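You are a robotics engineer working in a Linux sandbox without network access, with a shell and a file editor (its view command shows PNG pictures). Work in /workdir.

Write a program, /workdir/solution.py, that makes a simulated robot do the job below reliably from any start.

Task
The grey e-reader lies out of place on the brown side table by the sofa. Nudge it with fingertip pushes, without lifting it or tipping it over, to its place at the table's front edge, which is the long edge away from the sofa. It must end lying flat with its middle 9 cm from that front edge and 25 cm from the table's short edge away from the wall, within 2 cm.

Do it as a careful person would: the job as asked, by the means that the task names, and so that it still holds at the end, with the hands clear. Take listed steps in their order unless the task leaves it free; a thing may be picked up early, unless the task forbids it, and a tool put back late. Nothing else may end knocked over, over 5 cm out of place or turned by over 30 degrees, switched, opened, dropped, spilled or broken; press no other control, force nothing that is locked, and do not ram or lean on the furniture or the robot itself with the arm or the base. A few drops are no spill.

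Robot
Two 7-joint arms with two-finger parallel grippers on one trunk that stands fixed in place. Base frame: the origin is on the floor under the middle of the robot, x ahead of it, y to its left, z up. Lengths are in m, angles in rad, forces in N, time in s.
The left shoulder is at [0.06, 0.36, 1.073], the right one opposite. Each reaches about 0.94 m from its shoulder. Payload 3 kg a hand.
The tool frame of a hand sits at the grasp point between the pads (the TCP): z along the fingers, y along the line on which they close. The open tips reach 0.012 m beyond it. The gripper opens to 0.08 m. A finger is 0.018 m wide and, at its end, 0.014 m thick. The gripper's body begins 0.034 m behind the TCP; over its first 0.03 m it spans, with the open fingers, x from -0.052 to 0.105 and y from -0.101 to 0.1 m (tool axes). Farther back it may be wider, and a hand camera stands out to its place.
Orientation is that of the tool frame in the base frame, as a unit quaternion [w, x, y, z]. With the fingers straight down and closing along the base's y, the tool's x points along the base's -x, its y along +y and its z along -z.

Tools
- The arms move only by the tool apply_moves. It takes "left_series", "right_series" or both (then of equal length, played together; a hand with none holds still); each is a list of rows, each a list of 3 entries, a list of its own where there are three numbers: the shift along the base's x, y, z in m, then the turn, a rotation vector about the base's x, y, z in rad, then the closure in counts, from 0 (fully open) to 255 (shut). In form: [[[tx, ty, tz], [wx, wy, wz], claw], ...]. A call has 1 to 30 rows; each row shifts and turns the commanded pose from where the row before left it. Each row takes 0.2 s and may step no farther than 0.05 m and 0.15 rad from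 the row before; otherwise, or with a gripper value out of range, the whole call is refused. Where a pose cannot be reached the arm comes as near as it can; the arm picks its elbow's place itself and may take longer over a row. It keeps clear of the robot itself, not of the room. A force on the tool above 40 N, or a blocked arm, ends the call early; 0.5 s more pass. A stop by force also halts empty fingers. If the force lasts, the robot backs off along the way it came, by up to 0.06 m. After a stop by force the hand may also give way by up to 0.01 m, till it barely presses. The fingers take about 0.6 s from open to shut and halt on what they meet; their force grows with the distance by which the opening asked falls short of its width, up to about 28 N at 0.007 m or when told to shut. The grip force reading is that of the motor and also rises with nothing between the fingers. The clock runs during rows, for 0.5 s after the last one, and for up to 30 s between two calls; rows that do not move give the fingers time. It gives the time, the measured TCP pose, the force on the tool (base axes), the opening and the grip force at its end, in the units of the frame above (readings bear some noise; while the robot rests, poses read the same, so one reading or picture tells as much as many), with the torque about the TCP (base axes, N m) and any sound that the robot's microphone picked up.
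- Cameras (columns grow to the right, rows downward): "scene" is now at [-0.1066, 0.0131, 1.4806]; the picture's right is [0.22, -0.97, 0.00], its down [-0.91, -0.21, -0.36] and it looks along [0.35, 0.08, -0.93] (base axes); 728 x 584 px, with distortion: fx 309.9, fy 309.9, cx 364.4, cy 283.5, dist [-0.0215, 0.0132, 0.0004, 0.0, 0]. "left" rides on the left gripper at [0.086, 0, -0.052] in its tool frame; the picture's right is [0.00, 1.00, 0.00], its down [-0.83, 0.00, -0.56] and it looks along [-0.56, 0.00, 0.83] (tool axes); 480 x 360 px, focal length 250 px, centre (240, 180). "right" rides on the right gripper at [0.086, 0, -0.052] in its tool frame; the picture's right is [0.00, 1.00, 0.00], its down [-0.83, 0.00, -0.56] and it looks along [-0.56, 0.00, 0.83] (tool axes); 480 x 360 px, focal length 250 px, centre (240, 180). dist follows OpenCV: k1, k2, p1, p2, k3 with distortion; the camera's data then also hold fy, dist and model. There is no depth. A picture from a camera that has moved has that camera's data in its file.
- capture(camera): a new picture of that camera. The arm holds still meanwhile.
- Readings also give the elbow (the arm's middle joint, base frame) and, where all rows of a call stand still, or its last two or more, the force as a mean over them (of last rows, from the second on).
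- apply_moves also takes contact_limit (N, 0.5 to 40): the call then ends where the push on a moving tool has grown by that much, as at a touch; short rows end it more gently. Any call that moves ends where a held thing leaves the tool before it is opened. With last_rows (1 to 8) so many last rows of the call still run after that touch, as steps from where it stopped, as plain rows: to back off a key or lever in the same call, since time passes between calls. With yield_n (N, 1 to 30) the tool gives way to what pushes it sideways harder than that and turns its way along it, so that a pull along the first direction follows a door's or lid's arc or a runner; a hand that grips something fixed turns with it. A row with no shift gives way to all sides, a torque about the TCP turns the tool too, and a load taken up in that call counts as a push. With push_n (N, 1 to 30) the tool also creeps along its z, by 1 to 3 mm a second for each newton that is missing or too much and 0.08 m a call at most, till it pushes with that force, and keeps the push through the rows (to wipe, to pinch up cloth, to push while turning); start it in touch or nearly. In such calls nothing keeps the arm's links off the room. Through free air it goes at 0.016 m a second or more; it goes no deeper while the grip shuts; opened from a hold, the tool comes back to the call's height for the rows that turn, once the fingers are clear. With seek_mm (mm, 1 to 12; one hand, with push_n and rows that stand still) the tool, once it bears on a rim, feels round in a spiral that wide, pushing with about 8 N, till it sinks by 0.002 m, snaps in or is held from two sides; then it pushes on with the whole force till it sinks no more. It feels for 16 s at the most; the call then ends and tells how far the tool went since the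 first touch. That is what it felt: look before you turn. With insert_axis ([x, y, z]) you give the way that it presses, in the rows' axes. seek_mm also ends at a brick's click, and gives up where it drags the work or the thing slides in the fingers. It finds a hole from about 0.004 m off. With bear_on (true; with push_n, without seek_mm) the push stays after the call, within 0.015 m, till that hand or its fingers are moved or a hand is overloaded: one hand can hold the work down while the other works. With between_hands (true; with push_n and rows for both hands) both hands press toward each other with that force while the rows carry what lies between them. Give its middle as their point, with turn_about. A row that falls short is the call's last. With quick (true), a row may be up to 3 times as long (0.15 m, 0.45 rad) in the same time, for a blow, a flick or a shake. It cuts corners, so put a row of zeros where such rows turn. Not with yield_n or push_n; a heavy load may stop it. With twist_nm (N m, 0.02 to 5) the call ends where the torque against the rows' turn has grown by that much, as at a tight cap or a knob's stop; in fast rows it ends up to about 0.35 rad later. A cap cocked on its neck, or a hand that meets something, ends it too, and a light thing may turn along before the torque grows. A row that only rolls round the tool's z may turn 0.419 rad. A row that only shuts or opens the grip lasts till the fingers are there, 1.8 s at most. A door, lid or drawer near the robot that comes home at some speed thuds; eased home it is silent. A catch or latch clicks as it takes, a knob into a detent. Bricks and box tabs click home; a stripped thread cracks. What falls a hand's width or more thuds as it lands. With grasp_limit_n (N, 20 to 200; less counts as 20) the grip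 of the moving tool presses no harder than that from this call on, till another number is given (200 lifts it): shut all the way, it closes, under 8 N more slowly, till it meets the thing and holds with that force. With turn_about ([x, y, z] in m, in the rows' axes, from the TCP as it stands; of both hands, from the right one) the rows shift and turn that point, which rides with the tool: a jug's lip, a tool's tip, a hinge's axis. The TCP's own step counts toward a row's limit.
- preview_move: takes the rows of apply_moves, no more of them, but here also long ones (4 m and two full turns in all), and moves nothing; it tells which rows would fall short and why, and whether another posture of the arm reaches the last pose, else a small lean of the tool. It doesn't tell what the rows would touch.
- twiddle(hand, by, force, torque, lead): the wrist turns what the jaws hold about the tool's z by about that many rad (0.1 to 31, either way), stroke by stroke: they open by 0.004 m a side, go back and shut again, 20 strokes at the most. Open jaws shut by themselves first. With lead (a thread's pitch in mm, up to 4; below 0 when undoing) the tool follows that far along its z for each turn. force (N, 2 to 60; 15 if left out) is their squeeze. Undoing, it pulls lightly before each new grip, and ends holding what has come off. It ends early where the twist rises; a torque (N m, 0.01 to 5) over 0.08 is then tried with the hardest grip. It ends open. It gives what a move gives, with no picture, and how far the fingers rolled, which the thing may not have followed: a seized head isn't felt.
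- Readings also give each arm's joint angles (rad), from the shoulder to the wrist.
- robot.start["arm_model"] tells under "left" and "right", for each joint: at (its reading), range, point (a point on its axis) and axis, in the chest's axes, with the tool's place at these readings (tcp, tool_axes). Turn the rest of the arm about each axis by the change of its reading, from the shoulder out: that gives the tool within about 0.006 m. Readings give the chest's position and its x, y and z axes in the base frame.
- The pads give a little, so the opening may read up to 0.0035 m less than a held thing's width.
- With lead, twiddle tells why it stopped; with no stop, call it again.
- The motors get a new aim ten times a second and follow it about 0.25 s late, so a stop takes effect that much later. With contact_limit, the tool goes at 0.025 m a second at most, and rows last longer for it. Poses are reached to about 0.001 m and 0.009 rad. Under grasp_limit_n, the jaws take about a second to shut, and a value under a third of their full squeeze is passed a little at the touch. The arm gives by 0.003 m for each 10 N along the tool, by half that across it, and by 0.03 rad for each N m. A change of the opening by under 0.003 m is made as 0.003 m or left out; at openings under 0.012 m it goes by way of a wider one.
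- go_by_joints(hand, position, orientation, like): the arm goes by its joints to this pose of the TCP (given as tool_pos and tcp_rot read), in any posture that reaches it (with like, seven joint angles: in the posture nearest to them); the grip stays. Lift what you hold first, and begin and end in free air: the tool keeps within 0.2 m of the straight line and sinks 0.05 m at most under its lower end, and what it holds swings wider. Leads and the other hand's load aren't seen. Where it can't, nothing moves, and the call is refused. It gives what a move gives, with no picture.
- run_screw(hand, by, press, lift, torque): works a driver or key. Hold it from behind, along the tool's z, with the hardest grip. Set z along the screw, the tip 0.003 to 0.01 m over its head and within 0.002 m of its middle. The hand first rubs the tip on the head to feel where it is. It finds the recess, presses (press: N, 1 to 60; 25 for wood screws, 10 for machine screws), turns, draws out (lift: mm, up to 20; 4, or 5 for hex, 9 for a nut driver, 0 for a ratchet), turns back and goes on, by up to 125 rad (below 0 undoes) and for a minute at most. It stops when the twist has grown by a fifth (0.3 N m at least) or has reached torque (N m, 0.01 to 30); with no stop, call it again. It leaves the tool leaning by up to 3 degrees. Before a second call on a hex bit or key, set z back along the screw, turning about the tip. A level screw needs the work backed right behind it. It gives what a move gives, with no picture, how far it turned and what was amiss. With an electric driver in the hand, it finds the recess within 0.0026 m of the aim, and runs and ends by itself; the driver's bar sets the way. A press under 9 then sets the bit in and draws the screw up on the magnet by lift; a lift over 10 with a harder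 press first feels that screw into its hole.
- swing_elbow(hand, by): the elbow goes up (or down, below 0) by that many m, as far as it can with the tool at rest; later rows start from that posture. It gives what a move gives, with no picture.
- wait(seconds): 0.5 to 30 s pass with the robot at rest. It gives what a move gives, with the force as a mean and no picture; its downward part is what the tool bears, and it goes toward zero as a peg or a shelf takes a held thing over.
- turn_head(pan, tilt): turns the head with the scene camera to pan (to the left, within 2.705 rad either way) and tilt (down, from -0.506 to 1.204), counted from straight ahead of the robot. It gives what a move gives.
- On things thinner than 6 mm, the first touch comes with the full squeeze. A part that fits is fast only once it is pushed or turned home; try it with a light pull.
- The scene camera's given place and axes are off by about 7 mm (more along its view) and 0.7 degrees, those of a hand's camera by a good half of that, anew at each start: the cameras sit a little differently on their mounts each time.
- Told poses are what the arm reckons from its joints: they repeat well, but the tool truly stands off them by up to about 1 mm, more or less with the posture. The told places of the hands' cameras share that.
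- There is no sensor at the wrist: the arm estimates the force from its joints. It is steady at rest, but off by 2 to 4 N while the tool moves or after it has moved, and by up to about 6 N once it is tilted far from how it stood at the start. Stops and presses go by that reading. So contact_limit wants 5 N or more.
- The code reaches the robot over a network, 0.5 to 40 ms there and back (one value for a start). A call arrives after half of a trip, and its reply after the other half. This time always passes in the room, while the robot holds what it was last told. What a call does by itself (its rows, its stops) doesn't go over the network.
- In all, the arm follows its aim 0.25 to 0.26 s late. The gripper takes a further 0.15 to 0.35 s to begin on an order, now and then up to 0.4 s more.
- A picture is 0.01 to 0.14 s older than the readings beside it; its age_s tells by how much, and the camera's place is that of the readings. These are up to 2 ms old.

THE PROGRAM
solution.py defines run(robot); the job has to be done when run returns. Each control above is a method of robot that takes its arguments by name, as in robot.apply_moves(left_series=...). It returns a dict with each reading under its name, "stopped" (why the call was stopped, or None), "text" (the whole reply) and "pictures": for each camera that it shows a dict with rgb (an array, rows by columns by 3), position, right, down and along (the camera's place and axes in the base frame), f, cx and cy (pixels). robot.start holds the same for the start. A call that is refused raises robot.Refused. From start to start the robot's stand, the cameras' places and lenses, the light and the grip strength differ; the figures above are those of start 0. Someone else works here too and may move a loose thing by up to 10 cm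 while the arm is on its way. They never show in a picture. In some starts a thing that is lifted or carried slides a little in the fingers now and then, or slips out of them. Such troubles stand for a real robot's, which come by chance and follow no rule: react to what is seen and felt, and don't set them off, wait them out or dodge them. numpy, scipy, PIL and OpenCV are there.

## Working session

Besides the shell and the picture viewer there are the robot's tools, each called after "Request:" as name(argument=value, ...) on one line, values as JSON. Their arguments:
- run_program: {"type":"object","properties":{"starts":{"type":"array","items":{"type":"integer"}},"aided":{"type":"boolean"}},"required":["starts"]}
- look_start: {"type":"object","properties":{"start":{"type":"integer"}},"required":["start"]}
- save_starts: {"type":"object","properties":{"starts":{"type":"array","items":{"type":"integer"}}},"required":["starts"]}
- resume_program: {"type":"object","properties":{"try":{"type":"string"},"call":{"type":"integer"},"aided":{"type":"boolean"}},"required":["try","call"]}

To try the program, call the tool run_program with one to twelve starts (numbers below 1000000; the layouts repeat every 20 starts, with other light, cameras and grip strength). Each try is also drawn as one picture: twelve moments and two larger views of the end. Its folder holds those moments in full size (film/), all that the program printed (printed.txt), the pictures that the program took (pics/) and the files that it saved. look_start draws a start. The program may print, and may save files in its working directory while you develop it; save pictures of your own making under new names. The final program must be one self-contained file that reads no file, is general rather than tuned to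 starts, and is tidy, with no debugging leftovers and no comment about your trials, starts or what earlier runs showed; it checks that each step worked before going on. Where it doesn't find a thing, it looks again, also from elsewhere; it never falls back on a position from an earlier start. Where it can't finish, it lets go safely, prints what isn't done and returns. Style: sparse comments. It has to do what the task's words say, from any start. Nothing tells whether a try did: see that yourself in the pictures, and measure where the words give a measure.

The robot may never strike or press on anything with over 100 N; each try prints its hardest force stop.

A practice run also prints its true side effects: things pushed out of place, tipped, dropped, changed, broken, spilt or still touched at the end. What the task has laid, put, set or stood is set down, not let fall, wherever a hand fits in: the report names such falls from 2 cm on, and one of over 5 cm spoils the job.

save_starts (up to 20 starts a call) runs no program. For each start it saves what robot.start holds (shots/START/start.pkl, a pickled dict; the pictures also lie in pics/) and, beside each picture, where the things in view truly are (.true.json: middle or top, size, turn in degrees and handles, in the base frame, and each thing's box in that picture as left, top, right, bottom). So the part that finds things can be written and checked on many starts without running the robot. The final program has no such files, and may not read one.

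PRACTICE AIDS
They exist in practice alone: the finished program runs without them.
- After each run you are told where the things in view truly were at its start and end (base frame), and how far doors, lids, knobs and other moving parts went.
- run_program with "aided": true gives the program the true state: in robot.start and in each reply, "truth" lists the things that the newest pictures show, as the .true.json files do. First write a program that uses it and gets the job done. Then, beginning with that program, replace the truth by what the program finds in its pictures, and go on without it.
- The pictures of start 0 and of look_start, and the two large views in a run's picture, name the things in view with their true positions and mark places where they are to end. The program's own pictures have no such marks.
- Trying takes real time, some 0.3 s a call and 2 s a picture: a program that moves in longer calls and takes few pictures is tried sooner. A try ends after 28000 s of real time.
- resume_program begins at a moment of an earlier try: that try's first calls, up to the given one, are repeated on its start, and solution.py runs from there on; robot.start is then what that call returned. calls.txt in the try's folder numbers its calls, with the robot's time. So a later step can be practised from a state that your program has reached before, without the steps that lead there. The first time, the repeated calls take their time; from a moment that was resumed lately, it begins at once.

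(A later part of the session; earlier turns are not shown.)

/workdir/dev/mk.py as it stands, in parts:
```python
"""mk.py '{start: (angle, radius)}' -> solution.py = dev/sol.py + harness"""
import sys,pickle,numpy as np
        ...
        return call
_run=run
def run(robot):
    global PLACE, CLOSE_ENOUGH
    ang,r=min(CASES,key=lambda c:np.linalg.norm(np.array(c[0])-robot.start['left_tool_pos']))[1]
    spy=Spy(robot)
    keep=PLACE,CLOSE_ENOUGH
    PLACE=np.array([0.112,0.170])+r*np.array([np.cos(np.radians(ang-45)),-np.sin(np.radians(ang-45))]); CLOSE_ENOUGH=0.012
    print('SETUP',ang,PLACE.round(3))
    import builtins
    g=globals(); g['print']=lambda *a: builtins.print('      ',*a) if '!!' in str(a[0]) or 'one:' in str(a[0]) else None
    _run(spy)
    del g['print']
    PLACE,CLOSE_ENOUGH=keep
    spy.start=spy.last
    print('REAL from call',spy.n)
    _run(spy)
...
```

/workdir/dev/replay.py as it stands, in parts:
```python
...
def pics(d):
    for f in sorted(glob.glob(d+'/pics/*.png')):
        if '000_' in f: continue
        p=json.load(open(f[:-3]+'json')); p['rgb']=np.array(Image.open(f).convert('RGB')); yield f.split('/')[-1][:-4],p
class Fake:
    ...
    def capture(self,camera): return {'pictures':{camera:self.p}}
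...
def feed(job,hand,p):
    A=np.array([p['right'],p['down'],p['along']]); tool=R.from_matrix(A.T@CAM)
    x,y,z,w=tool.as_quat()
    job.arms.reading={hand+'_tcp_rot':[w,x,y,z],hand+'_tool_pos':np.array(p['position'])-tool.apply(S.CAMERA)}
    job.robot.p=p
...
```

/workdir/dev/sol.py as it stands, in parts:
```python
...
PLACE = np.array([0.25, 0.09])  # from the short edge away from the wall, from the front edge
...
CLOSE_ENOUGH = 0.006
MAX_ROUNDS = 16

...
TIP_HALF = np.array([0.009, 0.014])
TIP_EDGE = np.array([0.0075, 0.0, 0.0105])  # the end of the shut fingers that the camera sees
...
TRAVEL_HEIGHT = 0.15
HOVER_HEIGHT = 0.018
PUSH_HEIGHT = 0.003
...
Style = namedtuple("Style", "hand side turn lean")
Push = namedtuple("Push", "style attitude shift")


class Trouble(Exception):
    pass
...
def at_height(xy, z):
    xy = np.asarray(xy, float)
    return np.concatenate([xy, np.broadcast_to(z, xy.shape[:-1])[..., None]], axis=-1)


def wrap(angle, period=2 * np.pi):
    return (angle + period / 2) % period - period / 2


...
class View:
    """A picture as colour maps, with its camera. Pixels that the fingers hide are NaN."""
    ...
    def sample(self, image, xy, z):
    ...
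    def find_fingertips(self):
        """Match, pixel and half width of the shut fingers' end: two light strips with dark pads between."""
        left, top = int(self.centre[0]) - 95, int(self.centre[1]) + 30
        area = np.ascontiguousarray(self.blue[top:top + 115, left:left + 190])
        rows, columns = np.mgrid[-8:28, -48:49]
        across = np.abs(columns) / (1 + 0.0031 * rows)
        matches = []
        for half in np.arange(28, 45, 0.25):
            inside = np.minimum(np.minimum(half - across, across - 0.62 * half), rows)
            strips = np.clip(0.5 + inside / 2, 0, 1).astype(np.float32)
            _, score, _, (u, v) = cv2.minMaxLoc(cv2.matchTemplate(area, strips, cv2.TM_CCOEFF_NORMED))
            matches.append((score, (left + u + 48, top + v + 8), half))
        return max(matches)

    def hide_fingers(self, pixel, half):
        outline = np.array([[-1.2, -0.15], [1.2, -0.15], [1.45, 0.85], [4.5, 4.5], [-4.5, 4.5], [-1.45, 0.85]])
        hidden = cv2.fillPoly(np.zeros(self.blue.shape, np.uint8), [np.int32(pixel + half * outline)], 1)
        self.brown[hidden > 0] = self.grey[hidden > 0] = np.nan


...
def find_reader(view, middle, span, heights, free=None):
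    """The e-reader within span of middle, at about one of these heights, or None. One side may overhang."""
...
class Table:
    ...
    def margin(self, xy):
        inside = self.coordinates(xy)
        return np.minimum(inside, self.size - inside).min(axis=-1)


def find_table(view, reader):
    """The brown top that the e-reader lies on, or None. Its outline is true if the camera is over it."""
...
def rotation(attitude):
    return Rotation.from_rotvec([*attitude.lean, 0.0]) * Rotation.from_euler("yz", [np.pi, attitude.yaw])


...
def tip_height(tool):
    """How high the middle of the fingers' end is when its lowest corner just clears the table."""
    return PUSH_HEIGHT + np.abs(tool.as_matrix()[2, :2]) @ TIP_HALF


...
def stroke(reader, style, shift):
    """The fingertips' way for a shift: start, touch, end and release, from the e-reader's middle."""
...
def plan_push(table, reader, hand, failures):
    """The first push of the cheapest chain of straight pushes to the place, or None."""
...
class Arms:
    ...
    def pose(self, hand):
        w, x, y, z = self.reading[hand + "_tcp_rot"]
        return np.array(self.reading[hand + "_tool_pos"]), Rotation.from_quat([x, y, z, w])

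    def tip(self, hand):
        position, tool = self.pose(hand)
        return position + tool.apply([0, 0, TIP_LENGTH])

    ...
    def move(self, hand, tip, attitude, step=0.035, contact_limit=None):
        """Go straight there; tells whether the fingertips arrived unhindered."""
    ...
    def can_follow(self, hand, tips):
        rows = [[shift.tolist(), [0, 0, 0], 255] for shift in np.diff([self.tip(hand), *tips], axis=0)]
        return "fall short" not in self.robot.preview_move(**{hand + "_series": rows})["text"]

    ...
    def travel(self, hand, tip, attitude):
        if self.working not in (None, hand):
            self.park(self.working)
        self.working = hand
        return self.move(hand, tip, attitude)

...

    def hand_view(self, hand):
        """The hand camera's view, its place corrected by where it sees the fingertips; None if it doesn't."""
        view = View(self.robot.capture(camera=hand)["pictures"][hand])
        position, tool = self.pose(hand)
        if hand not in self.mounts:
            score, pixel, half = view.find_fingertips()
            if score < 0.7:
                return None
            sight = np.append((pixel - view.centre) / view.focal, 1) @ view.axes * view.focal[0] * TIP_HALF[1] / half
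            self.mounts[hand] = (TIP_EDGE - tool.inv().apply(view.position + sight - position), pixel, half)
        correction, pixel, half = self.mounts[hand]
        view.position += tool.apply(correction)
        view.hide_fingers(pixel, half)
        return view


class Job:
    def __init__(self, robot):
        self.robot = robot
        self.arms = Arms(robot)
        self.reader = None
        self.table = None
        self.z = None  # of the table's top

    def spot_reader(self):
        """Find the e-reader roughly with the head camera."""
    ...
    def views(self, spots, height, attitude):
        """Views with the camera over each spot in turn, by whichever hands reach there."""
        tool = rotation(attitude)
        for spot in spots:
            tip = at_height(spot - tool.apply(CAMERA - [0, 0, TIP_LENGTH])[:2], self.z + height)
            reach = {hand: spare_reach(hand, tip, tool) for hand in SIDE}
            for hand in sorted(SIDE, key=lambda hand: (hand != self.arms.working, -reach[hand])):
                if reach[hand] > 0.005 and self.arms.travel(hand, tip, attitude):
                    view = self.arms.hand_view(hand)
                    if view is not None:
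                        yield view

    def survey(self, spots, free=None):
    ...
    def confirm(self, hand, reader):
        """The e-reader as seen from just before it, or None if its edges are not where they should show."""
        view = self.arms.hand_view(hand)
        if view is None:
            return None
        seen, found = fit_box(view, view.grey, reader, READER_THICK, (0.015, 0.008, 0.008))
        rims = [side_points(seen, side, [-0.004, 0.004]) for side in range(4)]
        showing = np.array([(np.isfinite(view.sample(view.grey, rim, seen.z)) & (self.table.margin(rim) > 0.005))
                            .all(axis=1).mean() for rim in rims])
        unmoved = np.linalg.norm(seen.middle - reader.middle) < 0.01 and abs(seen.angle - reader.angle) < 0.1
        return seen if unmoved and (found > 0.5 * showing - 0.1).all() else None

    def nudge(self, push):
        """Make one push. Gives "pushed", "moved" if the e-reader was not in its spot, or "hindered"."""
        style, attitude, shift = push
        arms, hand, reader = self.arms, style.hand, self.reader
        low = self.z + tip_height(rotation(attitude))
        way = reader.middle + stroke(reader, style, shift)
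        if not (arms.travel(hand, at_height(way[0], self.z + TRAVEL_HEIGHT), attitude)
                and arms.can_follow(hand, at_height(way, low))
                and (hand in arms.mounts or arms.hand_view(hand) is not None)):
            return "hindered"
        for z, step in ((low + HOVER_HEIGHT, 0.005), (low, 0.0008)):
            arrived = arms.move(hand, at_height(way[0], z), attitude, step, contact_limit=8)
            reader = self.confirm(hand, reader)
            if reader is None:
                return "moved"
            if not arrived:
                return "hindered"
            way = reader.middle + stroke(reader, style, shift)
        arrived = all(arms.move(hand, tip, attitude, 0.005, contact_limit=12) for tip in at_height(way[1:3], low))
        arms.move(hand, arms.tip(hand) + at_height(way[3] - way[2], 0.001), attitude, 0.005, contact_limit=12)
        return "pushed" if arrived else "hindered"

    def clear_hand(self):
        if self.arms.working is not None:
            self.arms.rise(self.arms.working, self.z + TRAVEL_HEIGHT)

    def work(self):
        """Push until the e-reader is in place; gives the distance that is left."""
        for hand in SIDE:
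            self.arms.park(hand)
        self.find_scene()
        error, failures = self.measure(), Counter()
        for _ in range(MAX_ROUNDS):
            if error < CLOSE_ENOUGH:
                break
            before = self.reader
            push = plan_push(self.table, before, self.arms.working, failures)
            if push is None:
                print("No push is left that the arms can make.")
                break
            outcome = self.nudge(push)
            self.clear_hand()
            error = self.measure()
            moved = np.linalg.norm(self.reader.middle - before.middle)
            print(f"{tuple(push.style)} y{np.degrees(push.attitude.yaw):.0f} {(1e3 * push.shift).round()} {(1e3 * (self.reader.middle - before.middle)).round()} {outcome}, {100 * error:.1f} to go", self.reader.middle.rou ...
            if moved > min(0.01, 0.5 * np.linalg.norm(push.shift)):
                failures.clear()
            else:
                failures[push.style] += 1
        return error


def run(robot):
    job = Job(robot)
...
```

View /workdir/dev/sheet.png

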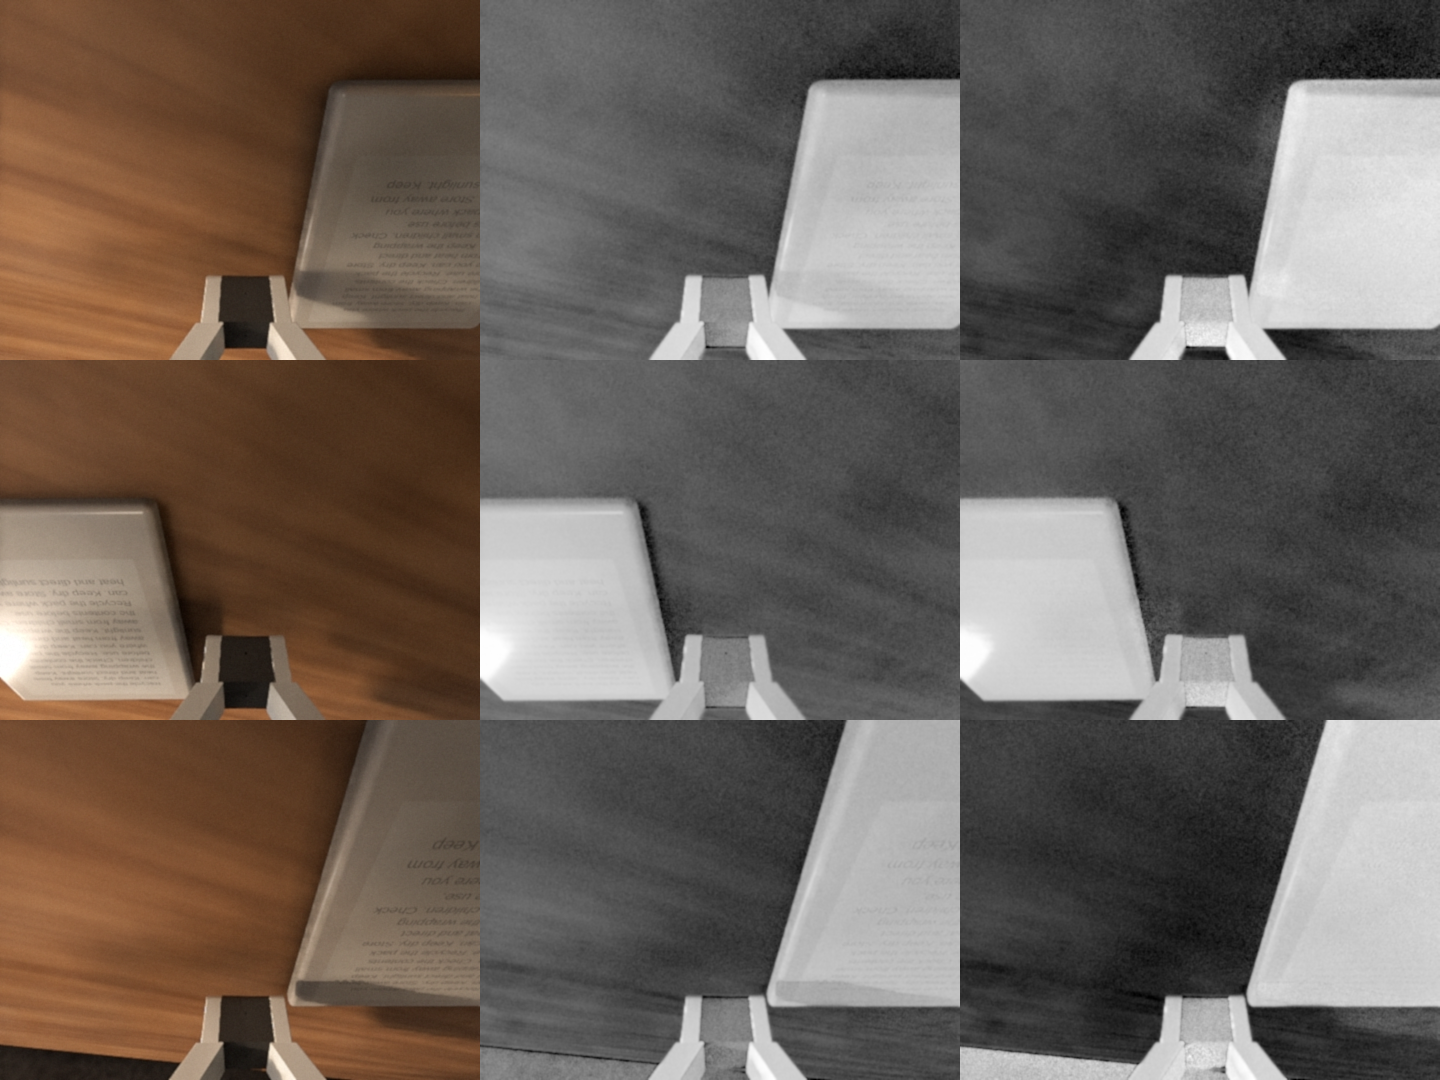

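```bash
cd /workdir && cat > dev/cal.py <<'E'
import sys; sys.path.insert(0,'/workdir/dev')
from replay import *
def go(d):
    job=S.Job(Fake()); out=[]; done=set()
    for name,p in pics(d):
        hand=name.split('_')[1]
        if hand=='scene' or p['position'][2]<0.9 or hand in done: continue
        feed(job,hand,p); v=job.arms.hand_view(hand)
        r=S.find_reader(v,np.array([0.62,0.03]),0.35,[0.559]); t=S.find_table(v,r); done.add(hand)
        raw=S.View(p); r2=S.find_reader(raw,np.array([0.62,0.03]),0.35,[0.559]); t2=S.find_table(raw,r2)
        sc=raw.find_fingertips()
        out.append(f"{d} {hand:5} f {p['f']} score {sc[0]:.2f} half {sc[2]} corr {(1e3*job.arms.mounts[hand][0]).round(1)} size {t.size.round(4)} raw {t2.size.round(4)}")
    return '\n'.join(out)
from multiprocessing import Pool
with Pool(2) as P:
    for l in P.imap(go,sys.argv[1:]): print(l,flush=True)
E
OMP_NUM_THREADS=1 python3 dev/cal.py runs/008_start0 runs/009_start* runs/010_start{0,3,4,9,10,12}
cat > solution.py <<'E'
import numpy as np
def run(robot):
    for h in ('left','right'):
        r=robot.apply_moves(**{h+'_series':[[[0,0,0.02],[0,0,0],255]]*3})
        print(h,r[h+'_finger_gap'],r[h+'_grip_force'])
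        r=robot.apply_moves(**{h+'_series':[[[-0.02,0,0.0],[0,0,0],255]]*6})
        print(h,r[h+'_finger_gap'],r[h+'_grip_force'])
        r=robot.apply_moves(**{h+'_series':[[[0,0,0.0],[0,0,0],255]]*6})
        print(h,r[h+'_finger_gap'],r[h+'_grip_force'])
        robot.capture(camera=h)
E
```

```text
runs/008_start0 right f 249.7 score 0.94 half 34.75 corr [ 1.9 -3.8 -4.4] size [0.5493 0.3789] raw [0.5436 0.375 ]
runs/009_start1 right f 249.7 score 0.94 half 37.25 corr [-0.7  1.3  1.9] size [0.545  0.3782] raw [0.5474 0.3799]
runs/009_start1 left  f 249.7 score 0.96 half 37.75 corr [-4.5 -3.2  0.9] size [0.5398 0.3755] raw [0.5426 0.3773]
runs/009_start10 left  f 249.7 score 0.92 half 33.5 corr [ 9.1 -4.  -4.1] size [0.5443 0.3782] raw [0.5356 0.3722]
runs/009_start11 right f 249.7 score 0.94 half 36.75 corr [-3.4 -0.6 -1.4] size [0.547  0.3778] raw [0.5468 0.3779]
runs/009_start11 left  f 249.7 score 0.93 half 33.0 corr [ 8.3  1.5 -6.6] size [0.5466 0.3791] raw [0.5358 0.3718]
runs/009_start12 right f 249.7 score 0.94 half 38.25 corr [-3.3 -0.9  3.1] size [0.5438 0.3781] raw [0.5487 0.3816]
runs/009_start12 left  f 249.7 score 0.92 half 34.25 corr [ 5.5  5.5 -3.8] size [0.5437 0.3789] raw [0.5374 0.3744]
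runs/009_start2 left  f 249.7 score 0.92 half 34.25 corr [ 4.5 -1.4 -4.5] size [0.5433 0.3769] raw [0.5366 0.3723]
runs/009_start3 right f 249.7 score 0.92 half 35.0 corr [ 6.6 -2.6 -0.4] size [0.5471 0.3788] raw [0.544  0.3768]
runs/009_start4 right f 249.7 score 0.93 half 35.5 corr [ 4.1  0.2 -0.4] size [0.5458 0.3791] raw [0.5437 0.3777]
runs/009_start5 right f 249.7 score 0.93 half 34.5 corr [ 1.5 -4.7 -5.6] size [0.5431 0.3781] raw [0.5363 0.3736]
runs/009_start5 left  f 249.7 score 0.92 half 34.25 corr [ 5.1 -2.3 -4. ] size [0.546  0.3777] raw [0.5394 0.3734]
runs/009_start6 left  f 249.7 score 0.91 half 35.0 corr [ 5.3  1.  -1.3] size [0.5444 0.3775] raw [0.5405 0.3749]
runs/009_start6 right f 249.7 score 0.94 half 37.5 corr [ 0.3 -7.7  3.4] size [0.5453 0.3783] raw [0.5491 0.3813]
runs/009_start7 right f 249.7 score 0.93 half 36.0 corr [4.  0.2 1.2] size [0.5417 0.378 ] raw [0.5414 0.3776]
runs/009_start7 left  f 249.7 score 0.93 half 36.5 corr [-0.7  3.6 -0.4] size [0.5434 0.3766] raw [0.5434 0.3765]
runs/009_start8 right f 249.7 score 0.92 half 35.0 corr [ 6.3  2.6 -0.6] size [0.5472 0.3785] raw [0.5438 0.3763]
runs/009_start9 right f 249.7 score 0.83 half 38.5 corr [-2.  -1.6  4.7] size [0.5462 0.3773] raw [0.5528 0.3818]
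runs/009_start9 left  f 249.7 score 0.85 half 39.75 corr [-0.9 -1.9  8.9] size [0.5418 0.3779] raw [0.5527 0.3853]
runs/010_start0 right f 249.7 score 0.94 half 34.75 corr [ 1.9 -3.8 -4.4] size [0.5492 0.3787] raw [0.5432 0.3748]
runs/010_start0 left  f 249.7 score 0.95 half 33.75 corr [ 2.6 -1.5 -7.6] size [0.5419 0.3765] raw [0.5325 0.3698]
runs/010_start3 right f 249.7 score 0.92 half 35.0 corr [ 6.6 -2.6 -0.4] size [0.5469 0.3785] raw [0.5439 0.3764]
runs/010_start3 left  f 249.7 score 0.94 half 35.5 corr [ 0.6  0.2 -2.8] size [0.5464 0.3777] raw [0.543  0.3756]
runs/010_start4 right f 249.7 score 0.93 half 35.5 corr [ 4.1  0.2 -0.4] size [0.5455 0.3789] raw [0.5435 0.3774]
runs/010_start9 right f 249.7 score 0.83 half 38.5 corr [-2.  -1.6  4.7] size [0.5458 0.3766] raw [0.5524 0.3814]
runs/010_start9 left  f 249.7 score 0.84 half 39.75 corr [-0.9 -1.9  8.9] size [0.5426 0.3785] raw [0.5536 0.3861]
runs/010_start10 left  f 249.7 score 0.91 half 33.5 corr [ 9.1 -4.  -4.1] size [0.5439 0.3779] raw [0.5353 0.3719]
runs/010_start10 right f 249.7 score 0.92 half 36.25 corr [ 3.1 -2.5  1.4] size [0.5435 0.3775] raw [0.5437 0.3778]
runs/010_start12 right f 249.7 score 0.94 half 38.25 corr [-3.3 -0.9  3.1] size [0.5434 0.378 ] raw [0.5486 0.3816]
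runs/010_start12 left  f 249.7 score 0.92 half 34.25 corr [ 5.5  5.5 -3.8] size [0.5443 0.3791] raw [0.5379 0.3745]
```

Request:
run_program(starts=[9,0,7,12], aided=true)

```text
start 9: the program ran to its end; ended at 9 s after 8 calls; force stops 0; side effects: none; picture: runs/011_start9/film.png
truly, at the start (base frame, m): e-reader middle [0.651, -0.014, 0.554], turned -110.0 degrees
truly, at the end (base frame, m): e-reader middle [0.651, -0.014, 0.554], turned -110.0 degrees
left 0.0 19.7
left 0.0 19.5
left 0.0 19.7
right 0.0 17.8
right 0.0 18.0
right 0.0 18.5

start 0: the program ran to its end; ended at 10 s after 8 calls; force stops 0; side effects: none; picture: runs/011_start0/film.png
truly, at the start (base frame, m): e-reader middle [0.58, -0.085, 0.554], turned -110.0 degrees
truly, at the end (base frame, m): e-reader middle [0.58, -0.085, 0.554], turned -110.0 degrees
left 0.0 21.8
left 0.0 21.5
left 0.0 21.6
right 0.0 21.8
right 0.0 21.8
right 0.0 22.1

start 7: the program ran to its end; ended at 10 s after 8 calls; force stops 0; side effects: none; picture: runs/011_start7/film.png
truly, at the start (base frame, m): e-reader middle [0.615, -0.049, 0.554], turned -110.0 degrees
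truly, at the end (base frame, m): e-reader middle [0.615, -0.049, 0.554], turned -110.0 degrees
left 0.0 26.7
left 0.0 27.2
left 0.0 26.9
right 0.0 28.5
right 0.0 27.7
right 0.0 28.1

start 12: the program ran to its end; ended at 9 s after 8 calls; force stops 0; side effects: none; picture: runs/011_start12/film.png
truly, at the start (base frame, m): e-reader middle [0.651, -0.014, 0.554], turned -110.0 degrees
truly, at the end (base frame, m): e-reader middle [0.651, -0.014, 0.554], turned -110.0 degrees
left 0.0 26.5
left 0.0 26.4
left 0.0 26.4
right 0.0 27.8
right 0.0 27.9
right 0.0 27.8
```

```bash
cd /workdir && cat > dev/fing.py <<'E'
import sys; sys.path.insert(0,'/workdir/dev')
from replay import *
from collections import defaultdict
def go(d):
    res=defaultdict(list)
    for name,p in pics(d):
        hand=name.split('_')[1]
        if hand=='scene': continue
        sc=S.View(p).find_fingertips()
        res[hand].append(f"{sc[2]:.2f}/{sc[1][0]:.0f},{sc[1][1]:.0f}{'' if p['position'][2]>0.9 else '*'}({sc[0]*100:.0f})")
    return '\n'.join(f'{d} {h} '+' '.join(v[:10]) for h,v in res.items())
if __name__=='__main__':
  from multiprocessing import Pool
  with Pool(2) as P:
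    for l in P.imap(go,sys.argv[1:]): print(l,flush=True)
E
OMP_NUM_THREADS=1 python3 dev/fing.py runs/010_start* runs/009_start{11,7}
python3 - <<'E'
import sys; sys.path.insert(0,'/workdir/dev')
from replay import *
import cv2
ims=[]
for d,hand in (('runs/009_start9','left'),('runs/009_start7','left')):
  row=[]
  for n,p in [(n,p) for n,p in pics(d) if hand in n][:4]:
    v=S.View(p); sc,(u,w),half=v.find_fingertips()
    im=cv2.resize(p['rgb'][235:335,185:305],None,fx=3.3,fy=3.3,interpolation=cv2.INTER_CUBIC)
    for x in (u-half,u-.62*half,u+.62*half,u+half): cv2.circle(im,(int((x+.5-185)*3.3),int((w+.5-235)*3.3)),2,(0,255,0),-1)
    cv2.putText(im,f'{n} {half} {sc:.2f}',(3,14),0,0.5,(255,255,0)); row.append(im)
  ims.append(np.hstack(row))
Image.fromarray(np.vstack(ims)).save('dev/sheet.png')
E
```

```text
runs/010_start0 right 34.75/249,251(94) 34.75/249,251*(97) 34.75/249,251(96) 34.75/249,251*(97) 34.75/249,251*(89) 34.75/249,251(96) 35.00/250,251*(95) 34.75/249,251*(88) 34.75/249,251(96) 34.75/249,251(97)
runs/010_start0 left 33.75/243,246(95) 33.75/243,247(97) 33.75/243,247(94) 33.50/243,246(97) 33.75/243,247(93) 33.75/243,247(93) 33.75/243,246(95) 33.75/243,247(97) 33.75/243,247(93) 33.75/243,246(97)
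runs/010_start1 right 37.25/236,260(94) 37.50/236,260*(93) 37.25/236,260(94) 38.25/237,260*(80) 37.25/236,260(95) 37.75/237,261*(80) 39.25/236,273*(77) 37.25/236,260(94) 37.00/237,260*(97) 37.25/237,260*(91)
runs/010_start1 left 37.75/248,251*(89) 37.75/248,251*(95) 37.75/248,251*(92) 37.75/248,251(93) 37.75/248,251*(89) 37.75/248,251*(90) 37.75/248,251(95) 38.00/248,251*(86) 37.75/248,251*(88) 37.75/248,251(95)
runs/010_start10 left 33.50/249,263(91) 34.00/249,264*(85) 33.50/249,263(91) 33.75/249,263*(85) 33.50/249,263(92) 33.50/249,263(90) 33.75/249,263*(87) 33.50/249,263(91) 34.00/248,263*(85) 34.00/249,264*(90)
runs/010_start10 right 36.50/246,264*(88) 36.50/246,265*(95) 36.50/246,265*(89) 36.25/246,265(92) 36.50/246,265*(84) 36.50/246,265*(89) 36.25/246,265(92)
runs/010_start12 right 38.25/242,258(94) 38.50/242,258*(94) 38.25/242,258(95) 38.25/242,258(94) 38.50/242,259(97) 38.50/242,259(91) 38.50/242,259(94) 38.25/242,258(94) 38.25/242,258*(94) 38.25/242,258(95)
runs/010_start12 left 34.50/226,258*(91) 34.50/226,259*(85) 34.50/226,259*(89) 34.25/226,258(92) 34.25/226,258(96) 34.50/226,258(97) 34.50/226,259(93) 34.25/226,258(93) 34.25/226,258(96) 34.50/226,259(91)
runs/010_start2 left 34.25/243,255(92) 34.00/243,254*(92) 34.00/243,254(92) 44.75/266,221*(72) 34.00/243,254(93) 34.75/242,255*(76) 34.25/243,255*(87) 34.00/243,254(92) 34.25/243,255(93) 34.00/243,255*(93)
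runs/010_start2 right 33.75/243,253*(84) 33.75/243,254*(80) 33.75/243,253*(88) 33.50/243,253(93)
runs/010_start3 right 35.00/246,267(92) 35.00/246,266*(94) 35.00/246,267(92) 35.00/246,267*(95) 35.00/246,267*(89) 35.00/246,267(91) 35.00/246,267(82) 34.75/246,266*(87) 35.00/246,267(91) 35.00/246,267*(91)
runs/010_start3 left 35.75/239,252*(97) 36.00/239,252*(81) 35.75/239,252*(88) 35.50/239,252(94) 35.75/239,252*(79) 35.75/239,252*(91) 35.50/239,252(94) 35.75/239,252*(95) 35.50/239,252*(89) 35.50/239,252(93)
runs/010_start4 right 35.50/239,263(93) 35.50/239,263*(94) 35.50/239,263(93) 35.25/239,263*(91) 35.25/239,263*(89) 35.50/239,263(94) 35.25/239,263*(94) 35.50/239,264*(87) 35.50/239,263(93) 35.75/238,264(76)
runs/010_start5 right 34.50/251,248(92) 34.75/251,248*(90) 34.50/251,248(96) 34.50/251,247*(87) 34.50/251,248(96) 34.50/251,248*(92) 34.50/251,248*(91) 34.50/251,248(96) 34.75/251,248*(79) 34.50/251,248*(91)
runs/010_start5 left 34.25/245,258(92) 34.25/245,257*(91) 34.25/245,257(92) 34.25/246,257*(90) 34.50/246,258*(90) 34.25/245,257(91) 34.25/246,257*(91) 34.25/246,257*(87) 34.25/245,257(92) 34.75/245,258*(71)
runs/010_start6 left 35.00/237,263(91) 35.25/237,263*(91) 35.00/237,263(91) 35.25/237,263*(90) 35.00/237,263(91) 35.75/237,263*(73) 35.25/237,264*(90) 35.00/237,263(91) 35.50/237,263*(87) 35.50/237,263*(77)
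runs/010_start6 right 37.75/260,266(86) 37.50/260,265*(89) 37.50/260,265(94) 37.50/260,265*(93) 37.50/260,265*(91) 37.50/260,265(93)
runs/010_start7 right 36.00/239,266(93) 36.00/239,266*(95) 36.00/239,266(93) 35.75/239,266*(93) 35.75/239,266*(94) 36.00/239,266(93)
runs/010_start7 left 36.50/230,255(97) 36.25/230,255*(96) 36.50/230,255(93) 44.75/225,265*(62) 44.75/224,265*(60) 36.50/230,255(93) 36.50/230,255*(94) 36.50/230,255*(88) 36.50/230,255(94)
runs/010_start8 right 35.00/233,266(92) 35.25/233,266*(95) 35.25/233,266(93) 35.00/234,266*(96) 35.25/233,266(93) 35.25/234,266*(90) 35.25/233,267*(89) 35.25/233,266(93) 35.25/233,266(97) 35.25/233,266*(98)
runs/010_start9 right 38.50/244,264(83) 38.50/244,263*(84) 38.25/244,263(84) 38.25/244,263(80) 38.00/244,263*(87) 38.25/244,263(84) 38.25/244,263*(95) 38.00/244,263*(87) 38.25/244,263(84) 38.50/244,264*(89)
runs/010_start9 left 42.25/246,294*(77) 39.25/245,275*(90) 39.25/245,275*(94) 39.75/245,276(84) 44.75/244,292*(70) 40.50/245,276*(79) 39.75/245,277(85) 39.25/245,275*(96) 39.75/244,277*(85) 39.50/245,276*(88)
runs/009_start11 right 36.75/241,248(94) 36.75/241,248*(95) 36.75/241,248(95) 36.75/241,248*(97) 36.75/241,248(95) 36.50/241,248*(95) 36.50/241,248*(92) 36.75/241,248(95)
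runs/009_start11 left 33.25/236,257*(90) 33.25/236,257*(92) 33.25/236,258*(89) 33.00/236,257(93) 33.25/236,257*(93) 33.25/236,258*(89) 33.00/236,257(92) 33.25/236,257*(90) 34.25/236,265*(82) 33.00/236,257(93)
runs/009_start7 right 36.00/239,266(93) 36.00/239,266*(94) 36.00/239,266(93) 35.75/239,266*(97) 36.00/239,266(93) 35.75/239,266*(95) 35.50/239,266*(88) 36.00/239,266(93)
runs/009_start7 left 36.50/230,255*(96) 36.50/230,255*(81) 36.50/230,255*(93) 36.50/230,255(93) 36.25/230,255*(96) 36.25/230,255*(88) 36.50/230,255(93) 36.25/230,255*(95) 36.25/230,255*(89) 36.50/230,255(93)
```

View /workdir/dev/sheet.png

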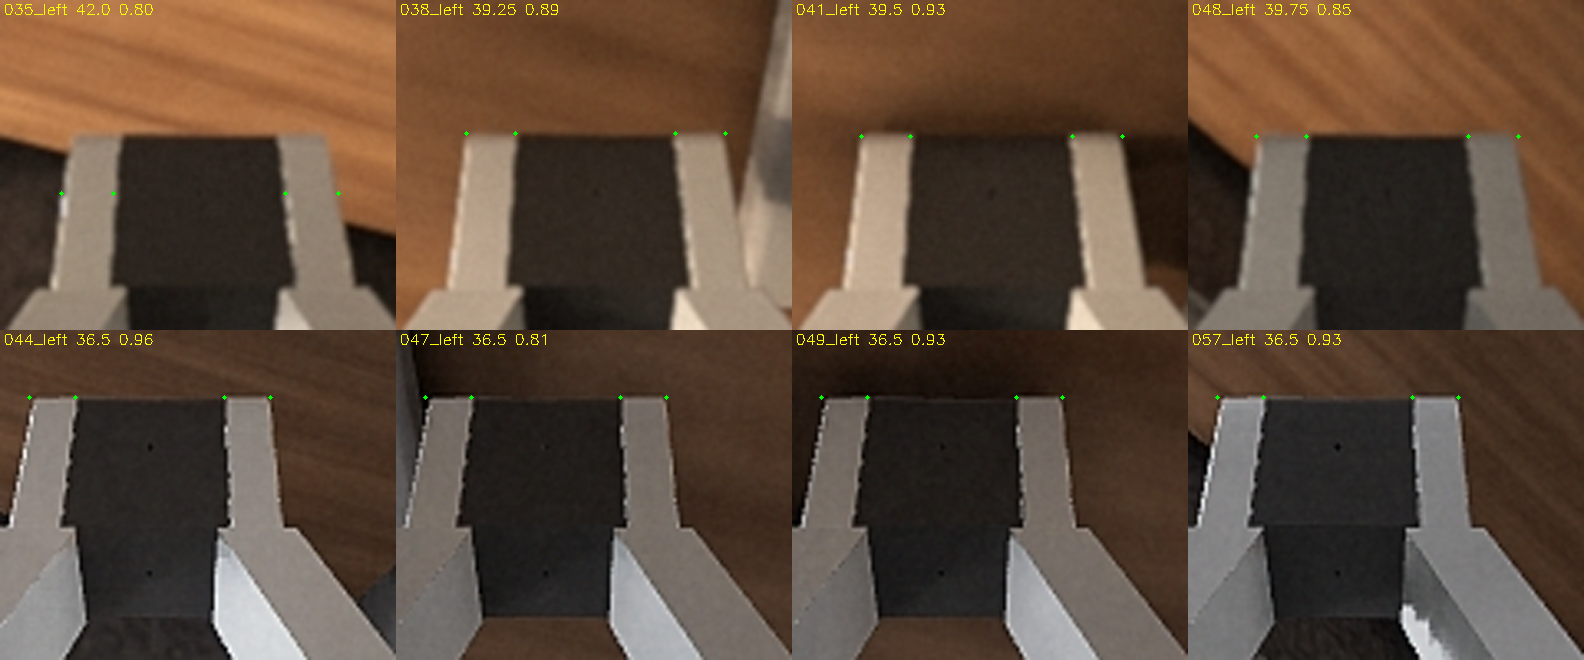

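```bash
cd /workdir && cat > dev/fing2.py <<'E'
import sys; sys.path.insert(0,'/workdir/dev')
from replay import *
import cv2,pickle,re
from collections import defaultdict
def new(self,mode):
    left, top = int(self.centre[0]) - 95, int(self.centre[1]) + 30
    area = np.ascontiguousarray(self.blue[top:top + 115, left:left + 190])
    rows, columns = np.mgrid[-8:28, -48:49]
    across = np.abs(columns) / (1 + 0.0031 * rows)
    if mode:
        ends=np.minimum(np.abs(np.roll(area,2,0)-np.roll(area,-2,0))/0.2,1)
    matches = []
    for half in np.arange(28, 45, 0.25):
        inside = np.minimum(np.minimum(half - across, across - 0.62 * half), rows)
        strips = np.clip(0.5 + inside / 2, 0, 1).astype(np.float32)
        m=cv2.matchTemplate(area, strips, cv2.TM_CCOEFF_NORMED)
        if mode:
            e=cv2.blur(ends,(int(1.8*half)|1,1))[8:8+m.shape[0],48:48+m.shape[1]]
            m=m*np.minimum(e/mode,1)
        _, score, _, (u, v) = cv2.minMaxLoc(m)
        matches.append((score, left + u + 48, top + v + 8, half))
    return max(matches)
MODES=(0,0.5,0.7,0.9)
def go(d):
    out=[]
    for name,p in pics(d):
        hand=name.split('_')[1]
        if hand=='scene': continue
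        v=S.View(p)
        out.append(((int(d.split('start')[1]),hand),d+'/'+name,p['position'][2],[new(v,m) for m in MODES]))
    return out
if __name__=='__main__':
  from multiprocessing import Pool
  with Pool(2) as P: R=sum(P.map(go,sys.argv[1:],1),[])
  G=defaultdict(list)
  for k,n,z,m in R: G[k].append(m[0][1:])
  med={k:np.median(v,0) for k,v in G.items()}
  for i,mode in enumerate(MODES):
    E=np.array([[m[i][0],*(m[i][1:]-med[k]),z] for k,n,z,m in R])
    bad=(np.abs(E[:,1:3]).max(1)>2)|(np.abs(E[:,3])>0.8)
    print('mode',mode,'n',len(E),'bad',bad.sum(),'bad scores',np.sort(E[bad,0]).round(2),'good<.7',(E[~bad,0]<.7).sum(),'good<.8',(E[~bad,0]<.8).sum(),'sd',E[~bad,1:4].std(0).round(2))
    for j in np.flatnonzero(bad): print('    ',R[j][1],E[j].round(2))
E
time OMP_NUM_THREADS=1 python3 dev/fing2.py runs/008_start0 runs/009_start* runs/010_start* runs/011_start*
```

```text
mode 0 n 531 bad 13 bad scores [0.6  0.62 0.7  0.7  0.72 0.72 0.77 0.77 0.77 0.8  0.8  0.82 0.83] good<.7 1 good<.8 19 sd [0.24 0.49 0.17]
     runs/009_start11/080_left [0.82 0.   8.   1.   0.6 ]
     runs/009_start6/020_left [0.72 0.   4.   0.5  0.64]
     runs/009_start9/035_left [ 0.8   0.   17.    2.25  0.76]
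     runs/010_start1/019_right [0.8  1.   0.   1.   0.63]
     runs/010_start1/031_right [ 0.77  0.   13.    2.    0.62]
     runs/010_start10/092_left [0.77 0.   8.   1.5  0.6 ]
     runs/010_start2/020_left [  0.72  23.   -33.    10.5    0.63]
     runs/010_start6/096_left [0.83 0.   9.   1.25 0.6 ]
     runs/010_start7/048_left [ 0.62 -5.   10.    8.25  0.63]
     runs/010_start7/050_left [ 0.6  -6.   10.    8.25  0.62]
     runs/010_start9/019_left [ 0.77  1.   18.    2.5   0.76]
     runs/010_start9/038_left [ 0.7  -1.   16.    5.    0.63]
     runs/011_start9/009_right [ 0.7   0.   15.    2.75  0.94]
mode 0.5 n 531 bad 11 bad scores [0.57 0.59 0.61 0.67 0.69 0.72 0.74 0.77 0.8  0.82 0.83] good<.7 1 good<.8 21 sd [0.24 0.52 0.17]
     runs/009_start11/080_left [0.82 0.   8.   1.   0.6 ]
     runs/009_start6/020_left [0.72 0.   3.   0.5  0.64]
     runs/010_start1/019_right [0.8  1.   0.   1.   0.63]
     runs/010_start1/031_right [0.74 1.   3.   0.75 0.62]
     runs/010_start10/092_left [0.77 0.   8.   1.5  0.6 ]
     runs/010_start2/020_left [ 0.61  6.    5.   10.5   0.63]
     runs/010_start6/096_left [0.83 0.   9.   1.25 0.6 ]
     runs/010_start7/048_left [ 0.59 -6.    3.    8.25  0.63]
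     runs/010_start7/050_left [ 0.57 -6.    3.    8.25  0.62]
     runs/010_start9/038_left [ 0.69 -1.    5.    5.    0.63]
     runs/011_start9/009_right [ 0.67 -1.    0.    1.    0.94]
mode 0.7 n 531 bad 12 bad scores [0.57 0.58 0.6  0.67 0.67 0.72 0.77 0.8  0.82 0.83 0.86 0.89] good<.7 1 good<.8 24 sd [0.25 0.91 0.21]
     runs/009_start11/080_left [0.82 0.   8.   1.   0.6 ]
     runs/009_start4/019_right [0.86 0.   3.   0.25 0.63]
     runs/009_start6/020_left [0.72 0.   3.   0.5  0.64]
     runs/010_start0/203_right [0.89 0.   2.   1.   1.  ]
     runs/010_start1/019_right [0.8  1.   0.   1.   0.63]
     runs/010_start10/092_left [0.77 0.   8.   1.5  0.6 ]
     runs/010_start2/020_left [ 0.6   6.    3.   10.5   0.63]
     runs/010_start6/096_left [0.83 0.   9.   1.25 0.6 ]
     runs/010_start7/048_left [ 0.58 -6.    2.    8.25  0.63]
     runs/010_start7/050_left [ 0.57 -7.    2.    8.25  0.62]
     runs/010_start9/038_left [ 0.67 -2.    2.    5.    0.63]
     runs/011_start9/009_right [ 0.67 -1.    0.    1.    0.94]
mode 0.9 n 531 bad 14 bad scores [0.55 0.55 0.58 0.65 0.67 0.72 0.73 0.77 0.78 0.8  0.82 0.82 0.87 0.89] good<.7 7 good<.8 83 sd [0.24 1.19 0.27]
     runs/009_start1/047_right [0.89 1.   4.   0.5  0.62]
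     runs/009_start11/080_left [0.82 0.   8.   1.   0.6 ]
     runs/009_start3/039_right [0.87 0.   4.   0.75 0.62]
     runs/009_start4/019_right [0.67 0.   3.   0.25 0.63]
     runs/009_start6/020_left [0.72 0.   3.   0.5  0.64]
     runs/010_start1/019_right [0.8  1.   0.   1.   0.63]
     runs/010_start10/092_left [0.77 0.   8.   1.5  0.6 ]
     runs/010_start2/020_left [0.55 5.   3.   9.   0.63]
     runs/010_start3/020_right [0.73 0.   3.   0.5  0.64]
     runs/010_start4/054_right [ 0.78 -1.    3.    0.25  0.77]
     runs/010_start6/096_left [0.82 0.   8.   1.   0.6 ]
     runs/010_start7/048_left [ 0.58 -5.    2.    8.25  0.63]
     runs/010_start7/050_left [ 0.55  0.   40.   -3.25  0.62]
     runs/010_start9/038_left [0.65 0.   2.   5.   0.63]
real	0m43.915s
user	1m23.212s
sys	0m0.564s
```

```bash
cd /workdir && python3 - <<'E'
s=open('dev/sol.py').read()
def rep(a,b):
    global s
    assert s.count(a)==1,(s.count(a),a)
    s=s.replace(a,b)
rep('''        rows, columns = np.mgrid[-8:28, -48:49]
''','''        cross_edges = np.minimum(np.abs(np.roll(area, 2, axis=0) - np.roll(area, -2, axis=0)) / 0.2, 1)
        rows, columns = np.mgrid[-8:28, -48:49]
''')
rep('''            _, score, _, (u, v) = cv2.minMaxLoc(cv2.matchTemplate(area, strips, cv2.TM_CCOEFF_NORMED))
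''','''            ending = np.minimum(2 * cv2.blur(cross_edges, (int(1.8 * half) | 1, 1))[8:-27, 48:-48], 1)
            _, score, _, (u, v) = cv2.minMaxLoc(ending * cv2.matchTemplate(area, strips, cv2.TM_CCOEFF_NORMED))
''')
rep('''Push = namedtuple("Push", "style attitude shift")
''','''Push = namedtuple("Push", "style attitude shift")
# How a hand's camera sits: the fingertips' match, pixel and half width, and its offset in the tool frame.
Mount = namedtuple("Mount", "score pixel half offset")
''')
i=s.index("    def hand_view("); j=s.index("class Job")
s=s[:i]+'''    def hand_view(self, hand, calibrate=True):
        """The hand camera's view, its place corrected by its clearest sight of the fingertips; None without one."""
        view = View(self.robot.capture(camera=hand)["pictures"][hand])
        position, tool = self.pose(hand)
        if calibrate:
            score, pixel, half = view.find_fingertips()
            if score > (self.mounts[hand].score if hand in self.mounts else 0.7):
                distance = view.focal[0] * (TIP_HALF[1] + self.reading[hand + "_finger_gap"] / 2) / half
                seen = view.position + distance * np.append((pixel - view.centre) / view.focal, 1) @ view.axes
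                self.mounts[hand] = Mount(score, pixel, half, TIP_EDGE - tool.inv().apply(seen - position))
        mount = self.mounts.get(hand)
        if mount is None:
            return None
        view.position += tool.apply(mount.offset)
        view.hide_fingers(mount.pixel, mount.half)
        return view


'''+s[j:]
rep('''        view = self.arms.hand_view(hand)
        if view is None:
            return None
        seen, found''','''        view = self.arms.hand_view(hand, calibrate=False)
        seen, found''')
rep('''        showing = np.array([(np.isfinite(view.sample(view.grey, rim, seen.z)) & (self.table.margin(rim) > 0.005))
                            .all(axis=1).mean() for rim in rims])
''','''        showing = [np.isfinite(view.sample(view.grey, rim, seen.z)) & (self.table.margin(rim) > 0.005) for rim in rims]
''')
rep("(found > 0.5 * showing - 0.1).all()","found.mean() > 0.45 * np.all(showing, axis=-1).mean()")
rep('''        self.z = None  # of the table's top
''','''        self.z = None  # of the table's top
        self.trim = 0.0  # of the pushing height
''')
i=s.index("    def nudge("); j=s.index("    def clear_hand")
s=s[:i]+'''    def lower(self, push):
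        """Set the fingertips down before the e-reader; gives the way to push on, or None if they can't."""
        style, attitude, shift = push
        arms, hand, reader = self.arms, style.hand, self.reader
        low = self.z + self.trim + tip_height(rotation(attitude))
        way = at_height(reader.middle + stroke(reader, style, shift), low)
        if not (arms.travel(hand, at_height(way[0, :2], self.z + TRAVEL_HEIGHT), attitude)
                and arms.can_follow(hand, way)
                and (hand in arms.mounts or arms.hand_view(hand) is not None)):
            return None
        for height, step in ((HOVER_HEIGHT, 0.005), (0.0, 0.0008)):
            arrived = arms.move(hand, way[0] + [0, 0, height], attitude, step, contact_limit=8)
            reader = self.confirm(hand, reader)
            if reader is None:
                return None
            if not arrived:
                if arms.tip(hand)[2] < low + 0.01:  # on the table
                    self.trim += PUSH_HEIGHT
                return None
            way = at_height(reader.middle + stroke(reader, style, shift), low)
        return way[1:]

    def nudge(self, push):
        """Make one push and raise the hand; tells whether the fingertips went all the way."""
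        arms, hand, way = self.arms, push.style.hand, self.lower(push)
        pushed = False
        if way is not None:
            touch, end, release = way
            pushed = all(arms.move(hand, tip, push.attitude, 0.005, contact_limit=12) for tip in (touch, end))
            arms.move(hand, arms.tip(hand) + release - end + [0, 0, 0.001], push.attitude, 0.005, contact_limit=12)
        self.clear_hand()
        return pushed

'''+s[j:]
i=s.index("        error, failures = self.measure()"); j=s.index("def run(")
s=s[:i]+'''        error, failures = self.measure(), Counter()
        for done in range(MAX_PUSHES):
            if error < CLOSE_ENOUGH * (1 + done / MAX_PUSHES):
                break
            before = self.reader
            push = plan_push(self.table, before, self.arms.working, failures)
            if push is None:
                print("No push that would help is within reach.")
                break
            pushed = self.nudge(push)
            error = self.measure()
            length = np.linalg.norm(push.shift)
            if np.linalg.norm(self.reader.middle - before.middle) > min(0.01, length / 2):
                failures.clear()
            elif pushed and length > 0.02:  # the fingertips passed over it
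                self.trim -= PUSH_HEIGHT
            else:
                failures[push.style] += 1
        return error


'''+s[j:]
rep("MAX_ROUNDS = 16","MAX_PUSHES = 16")
open('dev/sol.py','w').write(s)

m=open('dev/mk.py').read()
m=m.replace("_run=run\n",'''_nudge,_measure,_gauge=Job.nudge,Job.measure,Job.gauge_height
ZERR=0
def nudge(self,push):
    self.last=(push,self.reader,_nudge(self,push)); return self.last[2]
def measure(self):
    e=_measure(self)
    if getattr(self,'last',None):
        push,before,ok=self.last
        print(f"{tuple(push.style)} y{np.degrees(push.attitude.yaw):.0f} {(1e3 * push.shift).round()} {(1e3 * (self.reader.middle - before.middle)).round()} {ok}, {100 * e:.1f} to go", self.reader.middle.round(3), round(np.degrees(wrap(self.reader.angle, np.pi))), round(self.z, 4), self.trim)
    return e
def gauge(self):
    self.trim=ZERR; return _gauge(self)
Job.nudge,Job.measure,Job.gauge_height=nudge,measure,gauge
_run=run
''').replace("global PLACE, CLOSE_ENOUGH","global PLACE, CLOSE_ENOUGH, ZERR").replace("    keep=PLACE,CLOSE_ENOUGH\n","""    if ang is None:
        ZERR=r; print('ZERR',r); return _run(spy)
    keep=PLACE,CLOSE_ENOUGH
""")
open('dev/mk.py','w').write(m)
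E
python3 dev/mk.py '{0:(-140,0.078),12:(-110,0.088),9:(-60,0.1),3:(-135,0.092),6:(-160,0.095),1:(None,-0.005),2:(None,-0.008),4:(None,0.004),7:(None,0.008),10:(None,0.0055),11:(-85,0.1),13:(115,0.1)}' && python3 -c "import solution"
```

```text
(no output)
```

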